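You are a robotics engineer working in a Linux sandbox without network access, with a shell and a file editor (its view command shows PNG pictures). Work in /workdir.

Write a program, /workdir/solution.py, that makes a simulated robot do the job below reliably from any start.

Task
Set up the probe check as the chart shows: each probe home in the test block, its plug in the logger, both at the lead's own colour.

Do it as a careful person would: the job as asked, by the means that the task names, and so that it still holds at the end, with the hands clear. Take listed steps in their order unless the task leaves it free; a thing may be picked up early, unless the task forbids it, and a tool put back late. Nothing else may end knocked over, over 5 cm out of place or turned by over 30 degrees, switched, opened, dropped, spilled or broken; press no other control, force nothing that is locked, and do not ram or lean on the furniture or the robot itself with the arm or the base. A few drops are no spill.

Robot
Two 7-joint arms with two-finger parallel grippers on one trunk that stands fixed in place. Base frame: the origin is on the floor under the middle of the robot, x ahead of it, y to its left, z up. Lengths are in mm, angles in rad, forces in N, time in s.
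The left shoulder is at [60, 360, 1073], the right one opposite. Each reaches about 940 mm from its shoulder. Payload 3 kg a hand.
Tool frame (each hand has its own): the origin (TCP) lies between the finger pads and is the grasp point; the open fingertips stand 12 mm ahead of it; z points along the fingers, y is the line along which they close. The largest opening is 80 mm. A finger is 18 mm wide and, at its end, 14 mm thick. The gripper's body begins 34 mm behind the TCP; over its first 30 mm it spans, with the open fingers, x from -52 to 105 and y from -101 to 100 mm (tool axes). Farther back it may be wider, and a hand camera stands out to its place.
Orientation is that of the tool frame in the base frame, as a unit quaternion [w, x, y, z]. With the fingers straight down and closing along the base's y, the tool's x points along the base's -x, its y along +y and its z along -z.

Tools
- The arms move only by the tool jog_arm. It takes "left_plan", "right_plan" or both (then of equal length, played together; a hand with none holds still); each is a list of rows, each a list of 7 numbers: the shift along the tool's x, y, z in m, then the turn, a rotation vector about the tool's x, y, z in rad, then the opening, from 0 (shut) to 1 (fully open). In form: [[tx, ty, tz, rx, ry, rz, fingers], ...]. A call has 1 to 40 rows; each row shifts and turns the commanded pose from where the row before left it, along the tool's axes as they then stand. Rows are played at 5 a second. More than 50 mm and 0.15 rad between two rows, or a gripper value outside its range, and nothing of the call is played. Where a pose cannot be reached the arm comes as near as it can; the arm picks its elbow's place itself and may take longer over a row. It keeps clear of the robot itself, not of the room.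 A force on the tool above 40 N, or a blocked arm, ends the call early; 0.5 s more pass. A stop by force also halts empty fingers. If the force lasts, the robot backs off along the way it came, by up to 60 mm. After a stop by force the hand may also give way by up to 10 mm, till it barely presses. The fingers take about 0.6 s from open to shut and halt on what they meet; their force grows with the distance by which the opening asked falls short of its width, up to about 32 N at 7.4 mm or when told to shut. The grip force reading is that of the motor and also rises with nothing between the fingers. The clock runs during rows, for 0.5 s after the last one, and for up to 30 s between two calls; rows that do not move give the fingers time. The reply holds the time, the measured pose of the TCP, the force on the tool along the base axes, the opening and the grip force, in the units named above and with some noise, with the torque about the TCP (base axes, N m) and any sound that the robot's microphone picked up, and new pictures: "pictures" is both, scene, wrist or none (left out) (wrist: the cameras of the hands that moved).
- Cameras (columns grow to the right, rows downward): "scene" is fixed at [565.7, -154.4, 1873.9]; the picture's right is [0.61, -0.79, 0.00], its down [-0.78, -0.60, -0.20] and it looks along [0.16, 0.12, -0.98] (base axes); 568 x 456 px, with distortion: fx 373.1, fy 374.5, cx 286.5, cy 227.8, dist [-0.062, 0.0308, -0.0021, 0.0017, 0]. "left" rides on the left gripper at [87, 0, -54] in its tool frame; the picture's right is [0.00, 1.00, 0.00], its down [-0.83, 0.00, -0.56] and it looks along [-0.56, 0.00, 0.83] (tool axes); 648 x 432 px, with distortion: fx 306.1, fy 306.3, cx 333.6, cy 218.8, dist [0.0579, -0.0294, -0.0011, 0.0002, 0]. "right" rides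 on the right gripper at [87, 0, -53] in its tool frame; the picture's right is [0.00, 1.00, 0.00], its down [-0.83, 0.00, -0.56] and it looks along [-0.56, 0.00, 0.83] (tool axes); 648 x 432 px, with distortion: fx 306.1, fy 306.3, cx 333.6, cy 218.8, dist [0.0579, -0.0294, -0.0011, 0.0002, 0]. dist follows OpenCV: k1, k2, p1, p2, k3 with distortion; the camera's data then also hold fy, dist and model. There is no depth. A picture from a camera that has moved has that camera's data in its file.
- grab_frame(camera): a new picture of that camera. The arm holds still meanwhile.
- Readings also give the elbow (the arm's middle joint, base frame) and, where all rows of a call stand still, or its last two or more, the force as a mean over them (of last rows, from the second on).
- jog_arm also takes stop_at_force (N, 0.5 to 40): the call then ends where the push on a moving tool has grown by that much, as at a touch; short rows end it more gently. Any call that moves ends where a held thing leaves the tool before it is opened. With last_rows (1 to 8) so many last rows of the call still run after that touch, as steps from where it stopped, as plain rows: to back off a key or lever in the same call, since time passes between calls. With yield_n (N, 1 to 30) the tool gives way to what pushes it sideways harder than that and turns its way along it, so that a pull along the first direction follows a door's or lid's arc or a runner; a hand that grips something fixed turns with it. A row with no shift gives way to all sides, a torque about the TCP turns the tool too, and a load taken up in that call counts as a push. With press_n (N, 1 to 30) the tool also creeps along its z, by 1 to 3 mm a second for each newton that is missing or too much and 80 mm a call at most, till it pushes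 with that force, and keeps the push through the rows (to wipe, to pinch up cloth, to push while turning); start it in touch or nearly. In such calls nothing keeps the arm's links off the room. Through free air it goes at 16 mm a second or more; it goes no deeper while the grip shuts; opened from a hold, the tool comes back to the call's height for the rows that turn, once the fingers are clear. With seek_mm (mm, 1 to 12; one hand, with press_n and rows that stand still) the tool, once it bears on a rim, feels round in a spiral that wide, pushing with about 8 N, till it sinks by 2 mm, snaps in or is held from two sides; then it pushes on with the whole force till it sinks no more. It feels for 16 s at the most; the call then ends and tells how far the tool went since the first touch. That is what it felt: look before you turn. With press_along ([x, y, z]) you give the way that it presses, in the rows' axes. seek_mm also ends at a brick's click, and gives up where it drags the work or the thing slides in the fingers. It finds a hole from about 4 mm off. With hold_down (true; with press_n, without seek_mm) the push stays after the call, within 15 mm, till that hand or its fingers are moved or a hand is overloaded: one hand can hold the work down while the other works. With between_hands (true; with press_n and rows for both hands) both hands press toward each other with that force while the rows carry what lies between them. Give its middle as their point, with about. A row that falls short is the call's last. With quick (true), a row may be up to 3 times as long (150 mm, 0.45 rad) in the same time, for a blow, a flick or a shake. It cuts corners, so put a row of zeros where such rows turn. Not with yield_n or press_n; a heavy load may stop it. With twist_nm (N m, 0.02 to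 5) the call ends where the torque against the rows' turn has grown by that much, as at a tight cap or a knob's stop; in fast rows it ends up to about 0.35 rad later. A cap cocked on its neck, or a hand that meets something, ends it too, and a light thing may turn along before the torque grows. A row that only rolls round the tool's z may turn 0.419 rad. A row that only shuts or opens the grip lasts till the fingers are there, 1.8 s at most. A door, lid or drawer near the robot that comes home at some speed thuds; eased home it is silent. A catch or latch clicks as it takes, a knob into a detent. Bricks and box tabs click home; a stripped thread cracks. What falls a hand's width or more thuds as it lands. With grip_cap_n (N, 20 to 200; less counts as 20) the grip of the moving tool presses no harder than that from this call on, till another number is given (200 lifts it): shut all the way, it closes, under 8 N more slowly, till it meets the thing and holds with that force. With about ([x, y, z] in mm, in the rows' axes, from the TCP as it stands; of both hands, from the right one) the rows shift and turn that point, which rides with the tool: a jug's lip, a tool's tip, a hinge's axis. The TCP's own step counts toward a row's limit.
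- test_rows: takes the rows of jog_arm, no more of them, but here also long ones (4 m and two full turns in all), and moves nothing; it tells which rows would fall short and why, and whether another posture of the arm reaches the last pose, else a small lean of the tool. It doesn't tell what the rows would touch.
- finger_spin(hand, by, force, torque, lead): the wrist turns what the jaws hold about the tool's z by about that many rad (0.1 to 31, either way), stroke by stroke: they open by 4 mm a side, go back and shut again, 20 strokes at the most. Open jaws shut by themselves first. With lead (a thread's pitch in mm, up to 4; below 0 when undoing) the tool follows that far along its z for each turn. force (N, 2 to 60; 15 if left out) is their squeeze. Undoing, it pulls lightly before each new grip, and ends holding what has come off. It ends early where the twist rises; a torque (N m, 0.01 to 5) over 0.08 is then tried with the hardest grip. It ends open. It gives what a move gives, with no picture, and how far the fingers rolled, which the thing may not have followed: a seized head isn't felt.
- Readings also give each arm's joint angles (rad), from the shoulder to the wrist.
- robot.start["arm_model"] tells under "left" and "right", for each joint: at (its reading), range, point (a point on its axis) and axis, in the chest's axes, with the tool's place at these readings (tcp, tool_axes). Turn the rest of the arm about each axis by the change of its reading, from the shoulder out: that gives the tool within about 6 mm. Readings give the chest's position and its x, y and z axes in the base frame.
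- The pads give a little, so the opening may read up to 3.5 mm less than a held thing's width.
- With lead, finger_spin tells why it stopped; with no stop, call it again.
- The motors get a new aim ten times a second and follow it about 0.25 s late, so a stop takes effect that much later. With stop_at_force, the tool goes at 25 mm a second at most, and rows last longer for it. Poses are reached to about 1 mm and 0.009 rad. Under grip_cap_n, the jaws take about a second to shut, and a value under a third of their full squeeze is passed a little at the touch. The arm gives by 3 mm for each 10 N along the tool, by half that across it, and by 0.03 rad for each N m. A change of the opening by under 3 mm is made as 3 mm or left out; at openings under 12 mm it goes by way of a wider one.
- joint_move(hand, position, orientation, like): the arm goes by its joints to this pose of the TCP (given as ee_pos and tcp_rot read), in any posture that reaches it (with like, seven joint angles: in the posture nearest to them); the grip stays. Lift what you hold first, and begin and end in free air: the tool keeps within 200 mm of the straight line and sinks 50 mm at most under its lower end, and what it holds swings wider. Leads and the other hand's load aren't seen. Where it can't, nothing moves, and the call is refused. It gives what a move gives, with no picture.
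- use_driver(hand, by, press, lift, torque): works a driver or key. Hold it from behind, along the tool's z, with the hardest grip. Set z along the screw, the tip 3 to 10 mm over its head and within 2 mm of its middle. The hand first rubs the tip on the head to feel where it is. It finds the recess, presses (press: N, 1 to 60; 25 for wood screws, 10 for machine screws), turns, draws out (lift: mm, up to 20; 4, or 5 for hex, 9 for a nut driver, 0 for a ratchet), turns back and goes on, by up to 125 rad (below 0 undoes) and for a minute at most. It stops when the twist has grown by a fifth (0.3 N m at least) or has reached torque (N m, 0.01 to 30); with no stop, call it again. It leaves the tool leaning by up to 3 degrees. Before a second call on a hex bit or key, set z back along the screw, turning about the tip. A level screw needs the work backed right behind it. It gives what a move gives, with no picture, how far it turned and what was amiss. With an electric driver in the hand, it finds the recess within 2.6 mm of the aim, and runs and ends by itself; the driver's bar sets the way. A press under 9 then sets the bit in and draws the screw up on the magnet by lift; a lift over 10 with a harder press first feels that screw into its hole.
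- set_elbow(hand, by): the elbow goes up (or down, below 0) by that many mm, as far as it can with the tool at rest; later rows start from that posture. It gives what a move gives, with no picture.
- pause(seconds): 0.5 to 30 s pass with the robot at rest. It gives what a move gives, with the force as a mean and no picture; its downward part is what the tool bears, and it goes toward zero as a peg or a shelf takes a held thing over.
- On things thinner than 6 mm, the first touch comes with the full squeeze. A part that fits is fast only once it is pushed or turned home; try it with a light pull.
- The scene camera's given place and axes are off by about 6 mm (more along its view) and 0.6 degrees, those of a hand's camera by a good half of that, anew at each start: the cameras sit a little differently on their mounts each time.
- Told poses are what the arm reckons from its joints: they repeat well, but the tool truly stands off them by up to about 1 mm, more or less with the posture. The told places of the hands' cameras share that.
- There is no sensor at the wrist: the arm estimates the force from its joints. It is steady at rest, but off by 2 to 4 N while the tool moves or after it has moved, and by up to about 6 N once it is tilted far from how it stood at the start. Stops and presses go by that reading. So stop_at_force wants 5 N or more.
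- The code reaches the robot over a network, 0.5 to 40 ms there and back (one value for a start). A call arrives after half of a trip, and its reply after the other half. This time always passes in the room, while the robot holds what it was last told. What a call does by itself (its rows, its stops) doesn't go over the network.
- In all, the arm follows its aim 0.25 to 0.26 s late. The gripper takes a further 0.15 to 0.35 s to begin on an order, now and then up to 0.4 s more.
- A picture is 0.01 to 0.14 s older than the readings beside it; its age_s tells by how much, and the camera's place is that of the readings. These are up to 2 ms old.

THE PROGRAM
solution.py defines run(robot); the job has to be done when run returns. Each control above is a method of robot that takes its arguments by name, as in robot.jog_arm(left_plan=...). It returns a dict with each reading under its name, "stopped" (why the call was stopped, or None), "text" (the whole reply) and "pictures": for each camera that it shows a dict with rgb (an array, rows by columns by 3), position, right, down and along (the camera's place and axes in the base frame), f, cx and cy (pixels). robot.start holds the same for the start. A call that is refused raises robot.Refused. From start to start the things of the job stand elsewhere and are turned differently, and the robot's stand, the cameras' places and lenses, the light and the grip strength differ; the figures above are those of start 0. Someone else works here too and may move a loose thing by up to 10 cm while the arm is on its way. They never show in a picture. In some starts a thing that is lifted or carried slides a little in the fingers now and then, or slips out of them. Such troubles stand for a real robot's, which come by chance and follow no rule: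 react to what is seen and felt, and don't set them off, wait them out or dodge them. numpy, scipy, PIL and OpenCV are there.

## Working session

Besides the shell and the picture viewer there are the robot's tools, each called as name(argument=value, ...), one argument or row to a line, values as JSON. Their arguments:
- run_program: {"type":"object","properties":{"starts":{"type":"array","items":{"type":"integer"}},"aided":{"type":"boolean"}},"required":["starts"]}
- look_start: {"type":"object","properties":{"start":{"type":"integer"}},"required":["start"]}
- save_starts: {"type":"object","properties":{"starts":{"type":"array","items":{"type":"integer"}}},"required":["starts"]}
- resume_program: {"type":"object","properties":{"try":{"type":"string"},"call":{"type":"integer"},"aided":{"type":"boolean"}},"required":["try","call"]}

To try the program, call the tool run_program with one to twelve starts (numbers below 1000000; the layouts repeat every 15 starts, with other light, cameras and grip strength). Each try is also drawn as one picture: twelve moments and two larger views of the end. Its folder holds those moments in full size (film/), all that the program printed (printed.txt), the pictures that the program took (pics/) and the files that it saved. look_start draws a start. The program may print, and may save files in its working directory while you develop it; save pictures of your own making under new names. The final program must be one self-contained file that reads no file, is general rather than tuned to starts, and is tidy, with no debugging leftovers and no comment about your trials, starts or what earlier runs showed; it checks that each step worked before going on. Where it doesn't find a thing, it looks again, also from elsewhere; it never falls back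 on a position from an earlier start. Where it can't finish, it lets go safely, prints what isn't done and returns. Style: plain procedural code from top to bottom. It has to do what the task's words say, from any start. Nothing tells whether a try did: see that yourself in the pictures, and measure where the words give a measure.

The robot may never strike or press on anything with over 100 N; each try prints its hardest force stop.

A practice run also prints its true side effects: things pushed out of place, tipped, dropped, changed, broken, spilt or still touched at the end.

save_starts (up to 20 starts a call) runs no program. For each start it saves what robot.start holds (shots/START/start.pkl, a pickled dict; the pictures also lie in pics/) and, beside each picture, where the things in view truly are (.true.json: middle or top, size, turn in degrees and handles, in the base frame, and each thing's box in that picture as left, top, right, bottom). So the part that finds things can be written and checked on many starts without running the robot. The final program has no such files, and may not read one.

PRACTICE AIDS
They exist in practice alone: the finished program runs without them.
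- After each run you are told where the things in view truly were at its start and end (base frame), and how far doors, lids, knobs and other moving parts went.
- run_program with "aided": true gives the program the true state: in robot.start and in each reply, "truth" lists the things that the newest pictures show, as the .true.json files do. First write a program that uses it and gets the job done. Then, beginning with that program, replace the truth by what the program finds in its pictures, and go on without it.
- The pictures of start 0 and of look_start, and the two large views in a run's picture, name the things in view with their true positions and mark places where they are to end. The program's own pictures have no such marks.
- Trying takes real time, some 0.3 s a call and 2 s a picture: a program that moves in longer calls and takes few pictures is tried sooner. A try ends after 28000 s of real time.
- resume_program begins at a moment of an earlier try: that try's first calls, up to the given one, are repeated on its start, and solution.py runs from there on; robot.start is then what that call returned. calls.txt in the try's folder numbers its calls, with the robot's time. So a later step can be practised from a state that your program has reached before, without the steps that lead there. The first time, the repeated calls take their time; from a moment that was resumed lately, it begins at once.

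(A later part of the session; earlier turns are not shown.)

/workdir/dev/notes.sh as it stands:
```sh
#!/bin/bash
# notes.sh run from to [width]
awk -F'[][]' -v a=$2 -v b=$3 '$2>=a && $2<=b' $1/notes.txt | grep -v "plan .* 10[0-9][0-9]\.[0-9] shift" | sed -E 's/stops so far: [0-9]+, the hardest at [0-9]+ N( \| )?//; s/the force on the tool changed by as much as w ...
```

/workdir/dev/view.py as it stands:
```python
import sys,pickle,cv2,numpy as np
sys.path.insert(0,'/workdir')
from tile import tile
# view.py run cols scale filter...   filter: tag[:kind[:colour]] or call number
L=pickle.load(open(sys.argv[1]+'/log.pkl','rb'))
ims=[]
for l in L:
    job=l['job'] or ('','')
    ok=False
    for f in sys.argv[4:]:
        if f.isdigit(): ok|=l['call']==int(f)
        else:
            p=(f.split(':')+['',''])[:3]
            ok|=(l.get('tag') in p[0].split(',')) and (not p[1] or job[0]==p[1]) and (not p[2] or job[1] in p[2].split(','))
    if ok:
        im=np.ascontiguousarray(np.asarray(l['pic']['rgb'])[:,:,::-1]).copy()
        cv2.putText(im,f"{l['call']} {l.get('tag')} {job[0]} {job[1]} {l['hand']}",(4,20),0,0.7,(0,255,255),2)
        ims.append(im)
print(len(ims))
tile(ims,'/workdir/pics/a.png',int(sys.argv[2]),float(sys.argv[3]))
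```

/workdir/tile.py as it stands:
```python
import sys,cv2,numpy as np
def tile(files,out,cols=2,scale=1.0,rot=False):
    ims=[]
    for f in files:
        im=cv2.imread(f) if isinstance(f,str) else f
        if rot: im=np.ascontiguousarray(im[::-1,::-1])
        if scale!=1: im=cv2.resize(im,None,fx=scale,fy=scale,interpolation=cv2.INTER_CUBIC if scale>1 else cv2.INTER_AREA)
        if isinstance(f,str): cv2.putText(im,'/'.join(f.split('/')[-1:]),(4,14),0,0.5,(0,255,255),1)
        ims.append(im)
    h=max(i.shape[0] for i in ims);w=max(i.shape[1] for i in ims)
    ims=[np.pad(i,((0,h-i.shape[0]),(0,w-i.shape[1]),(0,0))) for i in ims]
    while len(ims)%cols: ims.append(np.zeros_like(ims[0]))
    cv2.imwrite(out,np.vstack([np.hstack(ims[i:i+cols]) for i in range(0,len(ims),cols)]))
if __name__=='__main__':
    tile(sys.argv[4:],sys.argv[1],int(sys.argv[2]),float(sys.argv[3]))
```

View /workdir/pics/a.png

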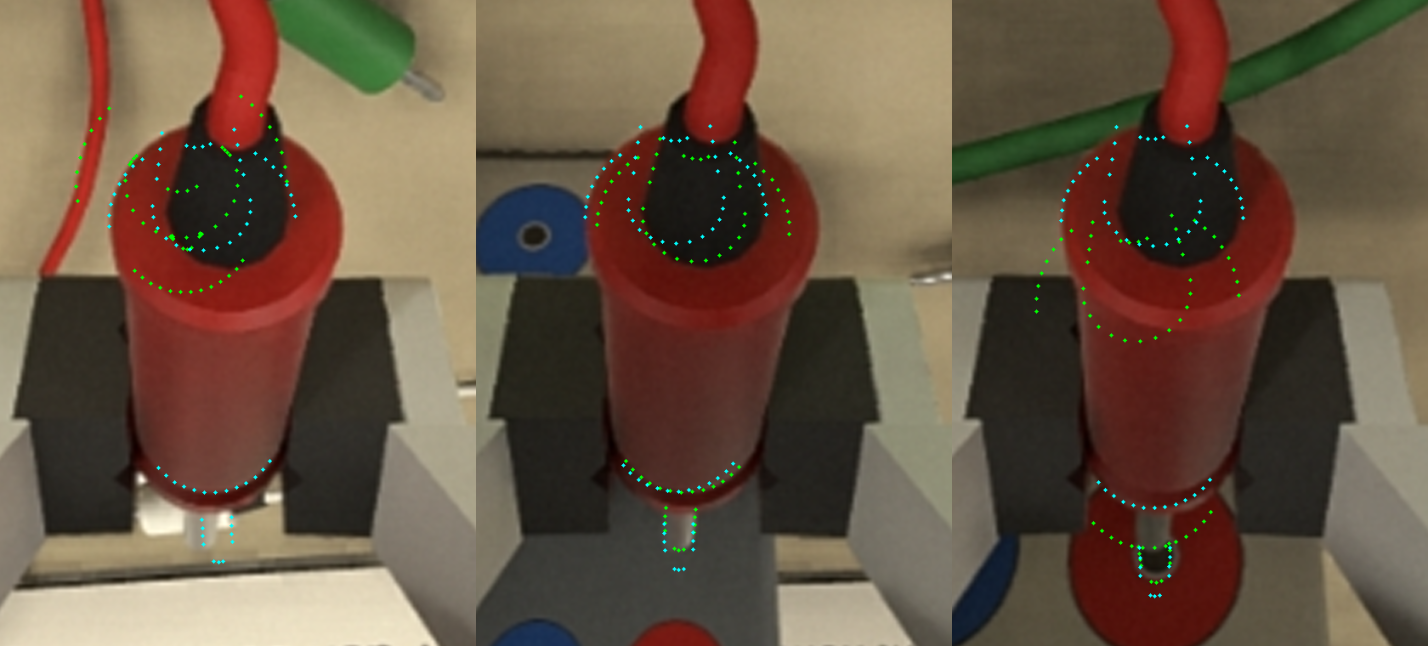

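```bash
cd /workdir; grep -H "limit at" runs/02[4-9]*/notes.txt runs/031*/notes.txt | grep -v "024_start6[28]" | sed 's/  */ /g' | awk '{s=($0 ~ /snap/)?"SNAP":"-"; print s, substr($0,6,200)}' | sed 's/stopped in row.*//' | sort | cut -c1-190; dev/notes.sh runs/031_start87 236 246 260
```

```text
- 024_start61/notes.txt:[175] r 433.0 [616.1 -81.4 767.7] [ 1.3 15.4 -0.5] err F [-2.4, -1.7, -0.1] o 12.2 stops so far: 2, the hardest at 40 N | 
- 024_start61/notes.txt:[47] r 123.8 [ 637.3 -111.8 769.4] [ 0.1 8.1 -0.4] err [-1.4 -0.3 -0.3] F [-2.5, -0.8, -1.6] o 12.2 stops so far: 1, the hardest at 40 N | 
- 024_start66/notes.txt:[240] r 584.7 [ 727.9 -281.6 754.9] [97.8 12.1 -0.3] err [-0.1 0.3 0.3] F [0.0, -0.3, 3.5] o 24.5 stops so far: 1, the hardest at 40 N | 
- 024_start71/notes.txt:[425] r 1060.1 [ 716.2 -215.3 814.9] [-35.6 13. 4.6] err [ 3.2 1.6 29.4] F [1.1, 0.9, 0.7] o 11.5 stops so far: 1, the hardest at 40 N | 
- 024_start71/notes.txt:[426] r 1060.7 [ 716.9 -212.8 816. ] [-35.4 13. 5.1] err [ 3.9 4.1 60.5] F [0.1, 1.7, 1.2] o 11.5 stops so far: 2, the hardest at 40 N | 
- 024_start71/notes.txt:[437] r 1092.5 [ 715.1 -216.3 822.9] [-35. 12.2 0.4] err [ 0.3 1.1 37.4] F [2.0, 0.3, 0.4] o 11.5 stops so far: 3, the hardest at 40 N | 
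- 024_start71/notes.txt:[449] r 1126.3 [ 711.4 -215.3 822.5] [-34.8 12.1 -0.5] err [-0.4 0.6 37. ] F [1.4, -0.4, -0.4] o 11.5 stops so far: 4, the hardest at 40 N | 
- 024_start71/notes.txt:[461] r 1159.5 [ 715.5 -217.6 814.4] [-34.6 11.5 0.2] err [ 0.2 0.4 28.9] F [-1.5, -9.1, 0.3] o 11.5 stops so far: 5, the hardest at 40 N | 
- 024_start71/notes.txt:[497] r 1262.2 [ 713.1 -215.6 788.4] [-34.6 11.6 -0.2] err [0.1 0.6 2.9] F [2.1, -1.2, 0.4] o 11.2 stops so far: 6, the hardest at 40 N | 
- 024_start75/notes.txt:[330] r 794.3 [623.4 -29.5 770.1] [ 1.8 12.4 -0.5] err [-1.2 -0.1 0.4] F [0.3, 2.0, -3.0] o 12.3 stops so far: 1, the hardest at 40 N | 
- 024_start75/notes.txt:[338] r 802.7 [634.1 -31.7 769. ] [ 3.1 11.7 -0.9] err [-0.2 -0.2 -0.7] F [-1.0, 1.4, 0.7] H[-4.3, -4.1, 5.8] o 12.6 stops so far: 2, the hardest at 40 N | 
- 024_start75/notes.txt:[344] r 809.3 [638.7 -32.2 768.7] [ 4.4 11. -1.3] err [-0.8 0. -0.4] F [2.3, 0.8, -1.5] o 12.6 stops so far: 3, the hardest at 40 N | 
- 024_start75/notes.txt:[349] r 814.9 [641.2 -32.3 768.2] [ 5.3 10.1 -1.7] err [-0.5 0. -0.8] F [-0.4, 1.8, 0.0] H[-5.0, -4.1, 5.6] o 12.6 stops so far: 4, the hardest at 40 N | 
- 024_start75/notes.txt:[354] r 820.5 [642.8 -32.7 767.9] [ 6.3 9.3 -2. ] err [-1.5 -0.1 -0.6] F [-1.0, 1.5, 1.4] o 12.6 stops so far: 5, the hardest at 40 N | 
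- 024_start75/notes.txt:[410] r 954.9 [ 848.8 -316.3 753.2] [86.8 0.2 -0.1] err [-0.7 0.2 2.2] F [-0.4, 2.5, -2.5] o 20.4 stops so far: 6, the hardest at 40 N | 
- 024_start75/notes.txt:[466] l 1114.8 [637.4 61.2 770.9] [ 7.6 10. 0.3] err [ 0.7 0.3 -0.2] F [0.2, -0.6, -1.0] o 12.3 stops so far: 7, the hardest at 40 N | 
- 024_start75/notes.txt:[471] l 1120.4 [641.7 62.7 770.4] [6.8 9.5 0.7] err [-0.8 0.4 0.2] F [-2.6, -0.1, 1.5] o 12.3 stops so far: 8, the hardest at 40 N | 
- 024_start75/notes.txt:[480] l 1129.7 [656.6 66.6 770. ] [5. 8.7 1. ] err [-0.3 0.2 -0.2] F [3.5, 1.9, 1.2] o 12.6 stops so far: 9, the hardest at 40 N | 
- 024_start75/notes.txt:[695] l 1695.3 [732.2 9.5 826.2] [ 2.5 14.8 0.3] err [ 0. 0.4 -0. ] F [-4.6, 1.3, 3.8] o 11.5 stops so far: 10, the hardest at 40 N | 
- 026_start79/notes.txt:[83] l 230.1 [629.7 29.8 769.3] [ 3.1 12.4 -0.1] err [ 1.2 0.4 -0.4] F [1.2, -2.3, -2.2] o 12.4 stops so far: 1, the hardest at 40 N | 
- 026_start80/notes.txt:[186] r 496.8 [636.8 -87.9 769. ] [ 2.3 11.4 0. ] err [ 1.9 0.1 -0.6] F [0.2, 0.4, -2.8] H[1.9, -5.8, 7.3] o 12.5 stops so far: 1, the hardest at 40 N | 
- 026_start86/notes.txt:[248] l 624.4 [634.4 104.3 769.8] [0.7 3.9 0.1] err [-1. -0.1 -0.1] F [-2.4, 1.2, 1.1] o 12.3 stops so far: 1, the hardest at 40 N | 
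- 026_start90/notes.txt:[530] l 1329.1 [595.4 184.5 758.1] [38.9 18.2 -0.4] err F [9.1, -1.7, 7.4] o 3.5 stops so far: 1, the hardest at 78 N | 
- 026_start90/notes.txt:[786] l 2015.2 [716.4 329.4 752.3] [11.8 0.1 -0. ] err [0.7 0.3 1.3] F [1.4, 2.3, 2.1] o 40.0 stops so far: 2, the hardest at 78 N | 
- 026_start90/notes.txt:[831] l 2126.1 [589.1 287.7 799.3] [31.2 11.7 -0.4] err [-3.5 -3. 23.2] F [0.8, 1.9, 3.2] o 45.6 stops so far: 3, the hardest at 78 N | 
- 026_start90/notes.txt:[933] r 2418.6 [544.1 73.6 798.1] [-37.2 0.1 0.1] err [-0.2 0.8 19.5] F [-0.2, 1.7, 1.1] o 22.9 stops so far: 4, the hardest at 78 N | 
- 029_start84/notes.txt:[84] r 239.5 [621.5 -95.3 769.6] [-1.5 11.4 0. ] err [ 1.7 -0.2 -0.1] F [2.2, 0.6, -0.9] H[0.0, -6.5, 8.4] o 12.2 stops so far: 1, the hardest at 40 N | 
- 029_start87/notes.txt:[182] l 494.3 [639.5 -29.9 769.1] [-0.8 10.6 0.2] err [-0.4 -0. -0.4] F [7.3, -1.2, -2.3] H[-5.3, 8.3, 18.7] o 12.2 stops so far: 1, the hardest at 40 N | 
- 031_start102/notes.txt:[272] r 663.2 [640. -93.6 769.5] [-0.9 12.2 0.2] err [ 0.8 0.2 -0.4] F [5.3, -2.1, -1.8] o 12.2 stops so far: 1, the hardest at 40 N | 
- 031_start76/notes.txt:[131] l 330.9 [636.3 14.8 769.2] [-0.2 10.9 0.1] err [-0.3 -0. -0.5] F [1.5, -2.6, -2.1] o 12.5 stops so far: 1, the hardest at 40 N | 
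- 031_start79/notes.txt:[46] r 129.5 [ 638.7 -129.7 769.7] [ 3.2 11.5 0.3] err [0.3 0.1 0. ] F [2.4, 0.7, -4.6] o 12.2 stops so far: 1, the hardest at 40 N | 
- 031_start87/notes.txt:[1069] l 2389.1 [595.4 118. 752.2] [-38.6 -0.1 -0. ] err [0.1 0.5 1.2] F [0.3, 1.1, 1.5] o 20.1 stops so far: 13, the hardest at 73 N | 
- 031_start87/notes.txt:[1144] l 2549.1 [584.6 125.3 752.1] [-35.6 -0.1 0.1] err [-0. 0.5 1.1] F [-1.2, 0.4, 1.5] o 19.7 stops so far: 14, the hardest at 73 N | 
- 031_start87/notes.txt:[191] l 477.1 [650.8 111.8 765.1] [-28.4 0.2 0.2] err [ 40.8 -184.2 2.1] F [0.2, 1.5, 2.1] o 1.4 stops so far: 1, the hardest at 73 N | 
- 031_start87/notes.txt:[237] l 601.9 [635.1 66.9 768.3] [-1.3 11.4 0. ] err [-2.6 -0.5 -2. ] F [1.0, -0.9, 2.0] H[1.6, 4.0, 8.3] o 13.9 stops so far: 2, the hardest at 73 N | 
- 031_start87/notes.txt:[240] l 606.3 [638. 65.5 766.9] [-1.4 11.1 0.3] err [-2.2 -0.9 -1.3] F [1.5, -0.1, 1.5] o 13.9 stops so far: 3, the hardest at 73 N | 
- 031_start87/notes.txt:[243] l 610.3 [640.1 64.6 764.4] [-1.4 10.7 0.4] err [-2.5 -0.3 -1.8] F [0.9, 1.3, 1.2] o 13.9 stops so far: 4, the hardest at 73 N | 
- 031_start87/notes.txt:[247] l 615.2 [643.4 64.1 760.9] [-1.7 10.4 0.5] err [-1.1 -0.1 -2.7] F [-0.8, 0.5, 1.3] o 13.9 stops so far: 5, the hardest at 73 N | 
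- 031_start87/notes.txt:[251] l 619.8 [644.9 63.2 759.8] [-1.6 10. 0.7] err [-2.1 -0.6 -0.3] F [-0.1, -0.5, 1.2] o 13.9 stops so far: 6, the hardest at 73 N | 
- 031_start87/notes.txt:[256] l 625.3 [648.5 62.7 758.5] [-1.6 9.6 0.8] err [-2.2 0. 0.1] F [1.3, 0.1, 2.7] o 13.9 stops so far: 7, the hardest at 73 N | 
- 031_start87/notes.txt:[260] l 630.0 [650.6 62. 756.8] [-1.6 9.2 1. ] err [-2. -0.2 -0.9] F [0.1, -0.5, 3.3] o 13.9 stops so far: 8, the hardest at 73 N | 
- 031_start87/notes.txt:[264] l 634.8 [653.2 61.7 756. ] [-1.7 8.7 1.2] err [-0.7 -0.4 -0.7] F [0.4, 1.6, 2.1] o 13.9 stops so far: 9, the hardest at 73 N | 
- 031_start87/notes.txt:[270] l 641.3 [660.1 60.6 755.1] [-1.9 8.2 1.3] err [-0.9 -0.1 -1. ] F [0.7, 0.8, 2.3] o 13.9 stops so far: 10, the hardest at 73 N | 
- 031_start87/notes.txt:[275] l 646.9 [663.9 60. 754.8] [-2. 7.8 1.4] err [-1.3 -0.4 -1. ] F [0.1, 1.4, 1.7] o 13.9 stops so far: 11, the hardest at 73 N | 
- 031_start87/notes.txt:[880] l 1967.6 [591.5 121.5 752.1] [-36.7 -0. 0. ] err [ 0.3 0.1 -0.8] F [-1.0, 0.9, 2.6] o 0.0 stops so far: 12, the hardest at 73 N | 
- 031_start90/notes.txt:[83] l 212.9 [626.6 33.3 769. ] [2. 9.9 0.3] err [-1. 0.1 -0.7] F [1.6, 0.8, -0.8] o 12.6 stops so far: 1, the hardest at 40 N | 
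SNAP 024_start63/notes.txt:[236] l 566.7 [658.9 201.7 769.8] [-2.9 9.6 -0.2] err [ 1. -0.3 0. ] F [3.4, 0.2, -2.9] o 12.2 heard: snap | stops so far: 1, the hardest at 40 N | 
[236] l 600.7 [633.2 67.5 770.1] [-1. 11.6 -0.] err [-3.5 -0.8 -0.2] F [-7.9, 0.9, 3.6] H[0.9, 0.7, 25.8] o 13.9 
[237] l 601.9 [635.1 66.9 768.3] [-1.3 11.4 0.] err [-2.6 -0.5 -2.] F [1.0, -0.9, 2.0] H[1.6, 4.0, 8.3] o 13.9 stopped in row 3 (right hand): the force on the tool passed its limit at 40 N (the readings are from after the stop); the commanded pose is now the m
[238] r 603.9 [700.1 -70.6 803.2] [-1. 0.9 30.2] err F [-3.7, -1.2, 28.2] o 0.0 
[239] l 605.0 [635.7 66.5 768.1] [-1.2 11.2 0.1] err [-3.4 -0.3 -1.] F [-6.3, 1.2, 2.2] H[-3.2, -1.0, 27.9] o 13.9 
[240] l 606.3 [638. 65.5 766.9] [-1.4 11.1 0.3] err [-2.2 -0.9 -1.3] F [1.5, -0.1, 1.5] o 13.9 stopped in row 3 (right hand): the force on the tool passed its limit at 40 N (the readings are from after the stop); the commanded pose is now the measured one
[241] r 608.2 [700.8 -71.4 803.3] [-1.4 1.1 30.] err F [-2.6, -0.2, 27.2] o 0.0 
[242] l 609.3 [638.1 65. 766.1] [-1.4 10.9 0.2] err [-4.5 0.1 -0.6] F [-11.2, 1.0, 2.8] H[-1.9, 0.0, 26.5] o 13.9 
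[243] l 610.3 [640.1 64.6 764.4] [-1.4 10.7 0.4] err [-2.5 -0.3 -1.8] F [0.9, 1.3, 1.2] o 13.9 stopped in row 3 (right hand): the force on the tool passed its limit at 40 N (the readings are from after the stop); the commanded pose is now the measured one
[244] r 612.2 [701.2 -72.1 803.2] [-1.4 1.4 30.] err F [-0.1, -1.3, 26.6] o 0.0 
[245] l 613.1 [641.2 64. 764.7] [-1.5 10.8 0.4] err [-1.4 -0.7 0.] F [-3.2, 1.3, 3.0] H[0.4, -1.1, 26.5] o 13.9 
[246] l 614.1 [641.5 64.1 763.5] [-1.5 10.5 0.5] err [-2.7 0.2 -1.4] F [-9.7, 2.9, 2.4] H[0.6, -1.3, 26.1] o 13.9 
```

```bash
cd /workdir; dev/notes.sh runs/031_start87 183 210 330 | grep -v " plan \| row "; dev/notes.sh runs/031_start102 180 215 200 | grep -v " plan \| row "; dev/notes.sh runs/031_start87 606 616 200 | grep -v " plan \| row "; grep "slack" runs/031*/notes.txt
```

```text
[183] l 453.8 [682. 110.3 838.3] [-56.2 5.8 -0.2] err [-0.3 0.4 -0.5] F [0.0, -0.6, 1.5] o 49.0 
[183] hover [695.07 101.05 747.3 -0.2 0.]
[184] l 460.6 [695.1 101.1 970.1] [0. -9.9 0.2] err [0. 0.1 0.1] F [-0.8, 1.2, 2.0] o 49.0 
[185] l 462.1 [694.8 100.9 969.9] [0. -9.9 0.2] err F [-1.1, 0.3, 2.2] o 79.9 
[186] l 469.4 [650.8 111. 838.1] [-24.6 0.2 -0.1] err [-0.1 -0.6 0.1] F [1.9, 0.4, 1.7] o 30.3 
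[186] hover [649.96 111.88 742. -0.49 0.]
[186] spot [610. 296. 743.] 2.5
[187] l 471.2 [649.7 111.9 810.9] [-28.4 -0.3 0.1] err [-0.3 0. -0.1] F [0.3, 0.5, 2.6] o 20.4 
[188] l 472.5 [650.1 111.7 773.2] [-28.4 0.4 -0.] err [0.1 -0.2 0.2] F [-1.4, -0.1, 0.9] o 20.4 
[189] l 474.3 [650.2 111.8 751.9] [-28.4 -0.2 -0.1] err [0.2 -0.1 0.9] F [-1.2, 1.8, 3.8] o 20.1 
[190] l 475.8 [650.2 111.8 752.] [-28.4 -0.2 -0.1] err [0. 0. -0.7] F [0.2, 0.6, 1.4] o 1.4 
[192] l 478.2 [651.6 111.3 762.8] [-28.4 0.2 0.2] err F [0.2, 1.3, 1.3] o 1.4 
[193] l 479.8 [651.6 111.3 762.8] [-28.4 0.2 0.2] err F [0.3, 1.4, 1.5] o 20.4 
[194] l 481.1 [651.5 111.8 812.8] [-28.4 0.2 0.2] err [0.1 0.5 0.] F [0.1, -0.7, 1.1] o 20.4 
[195] l 483.4 [663.6 197.3 940.5] [0. -10.1 0.1] err [1.1 -1.2 0.5] F [-0.2, 1.2, 1.4] o 20.4 
[196] l 485.5 [663.5 197.8 940.] [0. -10.1 0.1] err F [-0.3, 1.0, 1.2] o 79.9 
[197] l 491.8 [708.8 159.3 835.1] [-111.8 24.3 4.] err [-0.3 -0.1 -0.2] F [-0.5, -1.6, 0.2] o 43.9 
[197] hover [695.46 117.54 747.3 0.41 0.]
[198] l 497.8 [388.7 447.9 1030.8] [0.2 -0.1 0.] err [-1.3 -2.1 0.8] F [0.0, 1.1, 0.5] o 43.9 
[199] l 503.3 [388.2 447.7 1030.8] [0.3 -0.1 0.2] err F [0.1, 0.3, 1.1] o 43.9 
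[199] ! posture 2.3 -0.141
[200] l 506.2 [695.4 117. 971.8] [-0. -10.1 -0.1] err [-0.1 -0.5 1.8] F [-1.2, 1.6, 1.5] o 43.9 
[201] l 508.0 [695.2 116.8 971.7] [-0.1 -10.1 -0.1] err F [-2.0, 1.3, 0.5] o 79.9 
[202] l 514.4 [645.3 120.8 837.6] [-42.7 0.3 -0.] err [0.4 -0.2 -0.4] F [0.9, 0.0, 0.7] o 30.6 
[202] hover [647.99 117.22 742. -0.74 0.]
[202] spot [610. 296. 743.] 2.4
[203] l 516.4 [648. 117.4 811.3] [-42.7 -0.2 -0.1] err [0. 0.2 0.3] F [-0.4, 0.0, 1.2] o 20.4 
[204] l 517.7 [647.9 117.1 772.7] [-42.2 0.2 0.1] err [-0.1 -0.1 -0.3] F [-0.2, 0.3, 1.2] o 20.4 
[205] l 519.4 [648.7 116.9 752.1] [-42.7 0.3 -0.] err [0.7 -0.3 1.1] F [-0.9, 0.7, 4.0] o 20.4 
[206] l 520.9 [648.7 116.8 752.2] [-42.7 -0.3 -0.1] err [0. -0.1 -0.7] F [-0.1, -0.4, 1.5] o 1.4 
[207] l 529.5 [621.9 238.5 820.9] [-42.5 -0. 0.] err [11.9 -57.5 57.9] F [0.1, 0.2, 0.7] o 1.4 
[208] l 534.8 [610.7 296.2 763.] [-42.5 0.1 -0.1] err [0.7 0.2 0.] F [0.1, 0.2, 2.3] o 1.4 
[209] l 535.9 [610.7 296.3 763.] [-42.5 0.1 -0.1] err F [0.3, 0.2, 2.4] o 1.4 
[210] l 537.3 [610.7 296.2 763.] [-42.5 0.1 -0.1] err F [0.2, 0.1, 2.3] o 20.4 
[180] l 432.6 [633.8 -28.2 825.3] [-0.3 12. 0.] err [-0.1 0.1 0.2] F [-1.2, 0.1, 0.6] o 50.3 
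[180] in socket yellow probe -1.0 [0. 0.] [651.68 -28.58 762.26] 1.0
[180] ===== probe red 432.6
[181] l 435.5 [641.5 194.5 970.] [0. -12.3 0.1] err [1.5 -0.7 0.] F [-1.9, 0.4, 0.4] o 79.9 
[182] l 441.6 [697.8 105.5 970.] [0.2 -10.1 0.1] err [-0.1 0.8 0.] F [-1.1, -0.5, 1.4] o 79.9 
[183] l 442.7 [697.1 104.2 969.8] [0.1 -9.9 0.] err F [-1.9, -0.9, 0.2] o 79.9 
[184] l 450.4 [656.4 122.1 837.9] [-30.3 -0.1 -0.1] err [0.2 0.5 -0.1] F [-2.0, 0.5, 1.9] o 30.3 
[184] hover [644.5 130.01 742. -0.72 0.]
[184] spot [640. 306. 743.] 2.2
[185] l 453.6 [644.8 129.6 811.6] [-41.5 -0.2 -0.1] err [0.3 -0.4 0.6] F [-3.8, 1.0, 1.0] o 20.1 
[186] l 454.9 [644.6 130.1 772.8] [-41.4 0.3 0.2] err [0.1 0.1 -0.2] F [-1.3, 0.7, 0.8] o 20.1 
[187] l 456.6 [644.9 129.9 752.2] [-41.4 0.1 -0.2] err [0.4 -0.1 1.2] F [-3.2, 0.1, 3.2] o 20.1 
[188] l 458.1 [645.2 131.1 752.3] [-41.3 -0. 0.1] err [0.3 1.2 -0.7] F [0.0, 0.3, 2.2] o 0.7 
[189] l 459.6 [644.8 131.1 752.3] [-41.2 -0. 0.] err F [-0.5, 0.7, 3.2] o 19.4 
[190] l 460.9 [644. 129.8 801.1] [-41.3 -0. 0.1] err [-0.8 -1.3 -1.2] F [-0.3, -0.4, -0.6] o 19.7 
[191] l 463.2 [709. 105.1 939.8] [0.1 -10. 0.1] err [1.1 0.4 -0.2] F [-2.9, -0.6, 0.9] o 19.7 
[192] l 465.3 [708.8 105.2 940.6] [0.1 -10. 0.1] err F [-2.2, -0.5, 0.5] o 79.9 
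[193] l 469.7 [698.2 106.3 969.9] [0.1 -10. 0.1] err [0. -0. -0.1] F [-1.1, 0.3, 1.1] o 79.9 
[194] l 470.8 [698.3 105.9 969.7] [0.1 -10. 0.1] err F [-1.0, 0.3, 0.7] o 79.9 
[195] l 479.6 [653.9 126.3 837.3] [-32.8 0.1 -0.1] err [0. 0.1 -0.7] F [-1.1, 1.5, -0.4] o 29.6 
[195] hover [658.88 122.21 742. -0.54 0.]
[195] spot [654. 294. 743.] 2.2
[196] l 482.5 [658.3 122.1 811.8] [-31. -0.2 -0.2] err [-0.6 -0.1 0.8] F [0.3, 0.2, 0.0] o 19.7 
[197] l 483.8 [659.2 122.1 772.7] [-30.5 0.1 0.3] err [0.3 -0.1 -0.3] F [-1.2, -0.8, 1.3] o 19.7 
[198] l 485.5 [659.1 122.3 752.2] [-30.5 -0.2 -0.1] err [0.2 0.1 1.2] F [-1.3, 3.0, 2.2] o 20.1 
[199] l 487.0 [658.9 122.3 752.2] [-30.9 0.3 -0.3] err [-0.2 0. -0.8] F [-2.1, 2.0, 0.0] o 1.0 
[200] l 495.6 [656.3 245.6 821.] [-30.9 -0.1 -0.] err [2.3 -48.4 58.] F [-0.4, 0.0, -1.3] o 1.0 
[201] l 500.5 [655.9 295.7 763.7] [-30.9 -0.1 -0.] err [1.9 1.7 0.7] F [-2.7, -1.3, -0.3] o 1.0 
[202] l 501.6 [655.9 295.6 763.7] [-30.9 -0.1 -0.] err F [-2.6, -1.2, -0.4] o 1.0 
[203] l 503.0 [655.9 295.4 762.9] [-30.9 -0.1 -0.] err F [-2.8, -1.5, -0.1] o 20.1 
[204] l 504.4 [655.4 295.3 813.1] [-30.9 -0.1 -0.] err [-0.6 -0.1 0.2] F [-3.0, 0.9, 0.6] o 20.1 
[205] l 506.6 [685.9 199.9 940.] [0.5 -10. 0.2] err [-0.2 -0.3 0.] F [-1.3, 0.8, 0.4] o 20.1 
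[206] l 508.3 [685.8 199.6 940.] [0.2 -10. 0.1] err F [-1.4, 1.0, 1.4] o 79.9 
[207] l 512.7 [671.7 269.5 837.7] [-35.3 11.9 0.1] err [0.3 -0. -0.1] F [-0.7, -0.9, 1.7] o 30.3 
[207] hover [687.89 257.42 747.3 -0.62 0.]
[207] crowd 0.0 []
[208] l 515.3 [677.3 265.4 813.2] [-35.9 12.3 -0.1] err [0. 0.4 -0.1] F [-1.9, -0.1, 0.5] o 24.5 
[209] l 516.6 [684. 260. 776.] [-35.3 11.9 0.1] err [0.3 -0.4 -0.1] F [-1.1, 1.7, -0.2] o 24.5 
[210] l 518.3 [687.7 257.7 754.6] [-35.3 11.9 0.1] err [0.3 -0. -0.] F [-1.0, 1.1, -0.4] o 24.5 
[211] l 520.0 [687.7 257.7 754.6] [-35.3 11.9 0.1] err F [-0.9, 1.2, -0.4] o 12.2 
[212] l 522.1 [684. 259.8 813.8] [-35.3 11.9 0.1] err [-0.3 -0.3 -0.4] F [-2.4, 1.7, -0.3] o 12.2 
[212] hold [1.64 0.97 7.3] yaw 0.2 pitch 11.71 share 0.78
[212] spot [604. 338. 743.] 0.1
[213] l 528.7 [819.3 171.9 1240.] [-14.1 43.7 -0.] err [-0.2 0.9 0.] F [-1.2, 0.0, -0.6] o 12.2 
[214] l 532.4 [670.5 373.9 1239.1] [1.8 20.6 -0.1] err [-0.3 -0.5 -0.9] F [-1.5, -1.0, 0.4] o 12.2 
[215] l 536.1 [596.4 316.6 1070.5] [-4.8 20.1 0.] err [-0.7 -0.1 0.5] F [-1.4, 0.4, 0.7] o 12.2 
[606] l 1411.3 [560.6 312.4 970.4] [0.3 -9.9 -0.2] err F [-1.2, 1.3, 1.2] o 79.9 
[607] l 1417.8 [538.5 94.3 838.2] [-29.5 -0.1 -0.1] err [-1.5 0.8 0.2] F [-0.7, 1.3, 1.3] o 30.3 
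[607] hover [539.2 98.4 742. -0.45 0.]
[607] slack 109.0 5.0 116.0
[607] spot [626. 196. 743.] 9.9
[608] l 1421.1 [539.5 98.7 810.4] [-25.9 -0.2 0.2] err [0.3 0.3 -0.6] F [-1.3, 0.6, 1.7] o 20.4 
[609] l 1422.4 [538.9 97.9 773.6] [-25.9 0.1 0.1] err [-0.3 -0.5 0.6] F [0.2, 2.7, 1.9] o 20.4 
[610] l 1424.1 [539.6 98. 752.1] [-26. 0.1 0.] err [0.4 -0.4 1.1] F [-0.6, 2.7, 3.3] o 20.4 
[611] l 1425.7 [539.6 98. 752.1] [-26. 0.1 0.] err [0. 0. -0.8] F [0.2, 2.3, 1.3] o 1.0 
[612] l 1434.2 [620.2 189.4 819.2] [-26.4 -0.4 -0.3] err [-5.8 -6.6 56.2] F [-1.1, -1.2, 1.0] o 1.0 
[613] l 1437.5 [626.3 196.6 761.6] [-26.4 -0.3 -0.2] err [0.3 0.6 -1.4] F [-0.9, 1.1, 1.9] o 1.0 
[614] l 1438.6 [626.3 196.8 761.7] [-26.4 -0.3 -0.2] err F [-0.9, 1.1, 1.8] o 1.0 
[615] l 1440.3 [626.2 196.8 761.7] [-26.4 -0.3 -0.2] err F [-0.8, 1.3, 1.9] o 20.1 
[616] l 1441.6 [626.7 196.6 812.1] [-26.4 -0.3 -0.2] err [0.2 -0.2 0.4] F [-1.3, 0.3, 1.1] o 20.1 
runs/031_start87/notes.txt:[607] slack 109.0 5.0 116.0
runs/031_start87/notes.txt:[647] slack 107.0 4.0 144.0
runs/031_start87/notes.txt:[686] slack 59.0 4.0 77.0
runs/031_start87/notes.txt:[725] slack 67.0 4.0 88.0
runs/031_start87/notes.txt:[764] slack 55.0 5.0 73.0
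runs/031_start87/notes.txt:[802] slack 65.0 4.0 85.0
runs/031_start87/notes.txt:[839] slack 55.0 3.0 72.0
runs/031_start87/notes.txt:[876] slack 61.0 4.0 80.0
runs/031_start87/notes.txt:[913] slack 59.0 4.0 77.0
runs/031_start87/notes.txt:[1066] slack 57.0 3.0 75.0
runs/031_start87/notes.txt:[1104] slack 69.0 4.0 91.0
runs/031_start87/notes.txt:[1141] slack 67.0 3.0 87.0
runs/031_start90/notes.txt:[605] slack 161.0 48.0 92.0
runs/031_start90/notes.txt:[645] slack 117.0 4.0 100.0
runs/031_start90/notes.txt:[684] slack 65.0 3.0 80.0
runs/031_start90/notes.txt:[710] slack 69.0 4.0 66.0
runs/031_start90/notes.txt:[751] slack 285.0 7.0 50.0
runs/031_start90/notes.txt:[775] slack 59.0 4.0 62.0
runs/031_start90/notes.txt:[814] slack 85.0 3.0 69.0
runs/031_start90/notes.txt:[837] slack 83.0 3.0 71.0
runs/031_start90/notes.txt:[862] slack 101.0 3.0 59.0
```

```bash
cd /workdir; dev/notes.sh runs/031_start87 646 656 220 | grep -v " plan \| row "; dev/notes.sh runs/031_start87 685 694 220 | grep -v " plan \| row "; python dev/view.py runs/031_start87 3 0.75 573 606 607 614 646 647 653 685 692 477 494 521
```

```text
[646] l 1503.1 [589.1 253.7 968.9] [0.1 -9.6 0.2] err F [-1.2, 0.3, 1.8] o 79.9 
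[647] l 1509.7 [543.3 162.7 839.1] [-39.8 -0.1 -0.1] err [-1.3 0. 1.1] F [-1.0, 1.4, 2.0] o 29.9 
[647] hover [542.29 166.07 742. -0.59 0.]
[647] slack 107.0 4.0 144.0
[647] spot [748. 192. 743.] 7.1
[648] l 1512.3 [542.5 166.8 810.6] [-34. -0.1 -0.1] err [0.2 0.7 -0.4] F [0.6, 2.2, 2.0] o 19.7 
[649] l 1513.6 [541.7 165.8 772.9] [-34.1 -0.1 -0.] err [-0.6 -0.3 -0.1] F [0.0, 1.3, 2.7] o 19.7 
[650] l 1515.3 [542.9 166.1 751.9] [-34. -0.1 -0.] err [0.6 0. 0.9] F [0.5, 2.1, 4.9] o 20.1 
[651] l 1516.8 [542.8 166.1 752.] [-34. -0.1 -0.] err [-0.1 0. -0.7] F [0.8, 0.8, 2.2] o 1.7 
[653] l 1521.5 [542.8 164.6 810.4] [-34.1 0.1 0.] err F [4.3, -2.5, -1.1] o 1.7 
[654] l 1524.4 [544.3 163.1 809.5] [-34.1 0.1 0.] err F [-1.8, 1.3, 0.8] o 19.4 
[655] l 1525.7 [541.5 166. 860.8] [-34.1 0.1 0.] err [-2.7 2.9 1.3] F [0.9, -0.1, 1.6] o 19.4 
[656] l 1527.6 [678.6 221.8 940.6] [-0.1 -10. 0.1] err [0.1 -1.1 0.6] F [0.2, 2.4, -0.3] o 19.4 
[685] l 1587.3 [668.2 223.2 969.9] [0.1 -9.9 0.2] err F [-1.3, 3.8, 1.3] o 79.9 
[686] l 1592.7 [586. 117.3 839.] [-39.9 0.1 -0.2] err [-0.6 -0.8 1.] F [0.3, 1.1, 1.8] o 30.3 
[686] hover [591.18 118.55 742. -0.7 0.]
[686] slack 59.0 4.0 77.0
[686] spot [708. 136. 743.] 18.3
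[687] l 1594.9 [590.9 118.7 810.7] [-39.9 -0. -0.3] err [-0.3 0.2 -0.3] F [0.3, 1.2, 2.0] o 20.1 
[688] l 1596.2 [591.8 118.9 773.1] [-40.2 0. 0.3] err [0.6 0.4 0.1] F [-0.2, 1.3, 2.7] o 20.1 
[689] l 1598.0 [591.9 118.3 752.1] [-40.2 0. -0.1] err [0.7 -0.2 1.1] F [-1.3, 2.2, 3.6] o 20.1 
[690] l 1599.5 [591.8 118.3 752.1] [-40.2 0. -0.1] err [-0.1 0. -0.8] F [-1.3, 2.0, 1.3] o 1.7 
[692] l 1603.0 [591.5 118. 784.2] [-40.2 -0. 0.] err F [2.8, -2.3, -0.7] o 1.7 
[693] l 1605.5 [592.2 117.1 784.4] [-40.2 -0. 0.] err F [-0.2, 0.6, 1.6] o 19.7 
[694] l 1606.8 [590.6 119.1 834.4] [-40.2 -0. 0.1] err [-1.6 2. 0.] F [-0.4, 1.7, 2.3] o 19.7 
11
```

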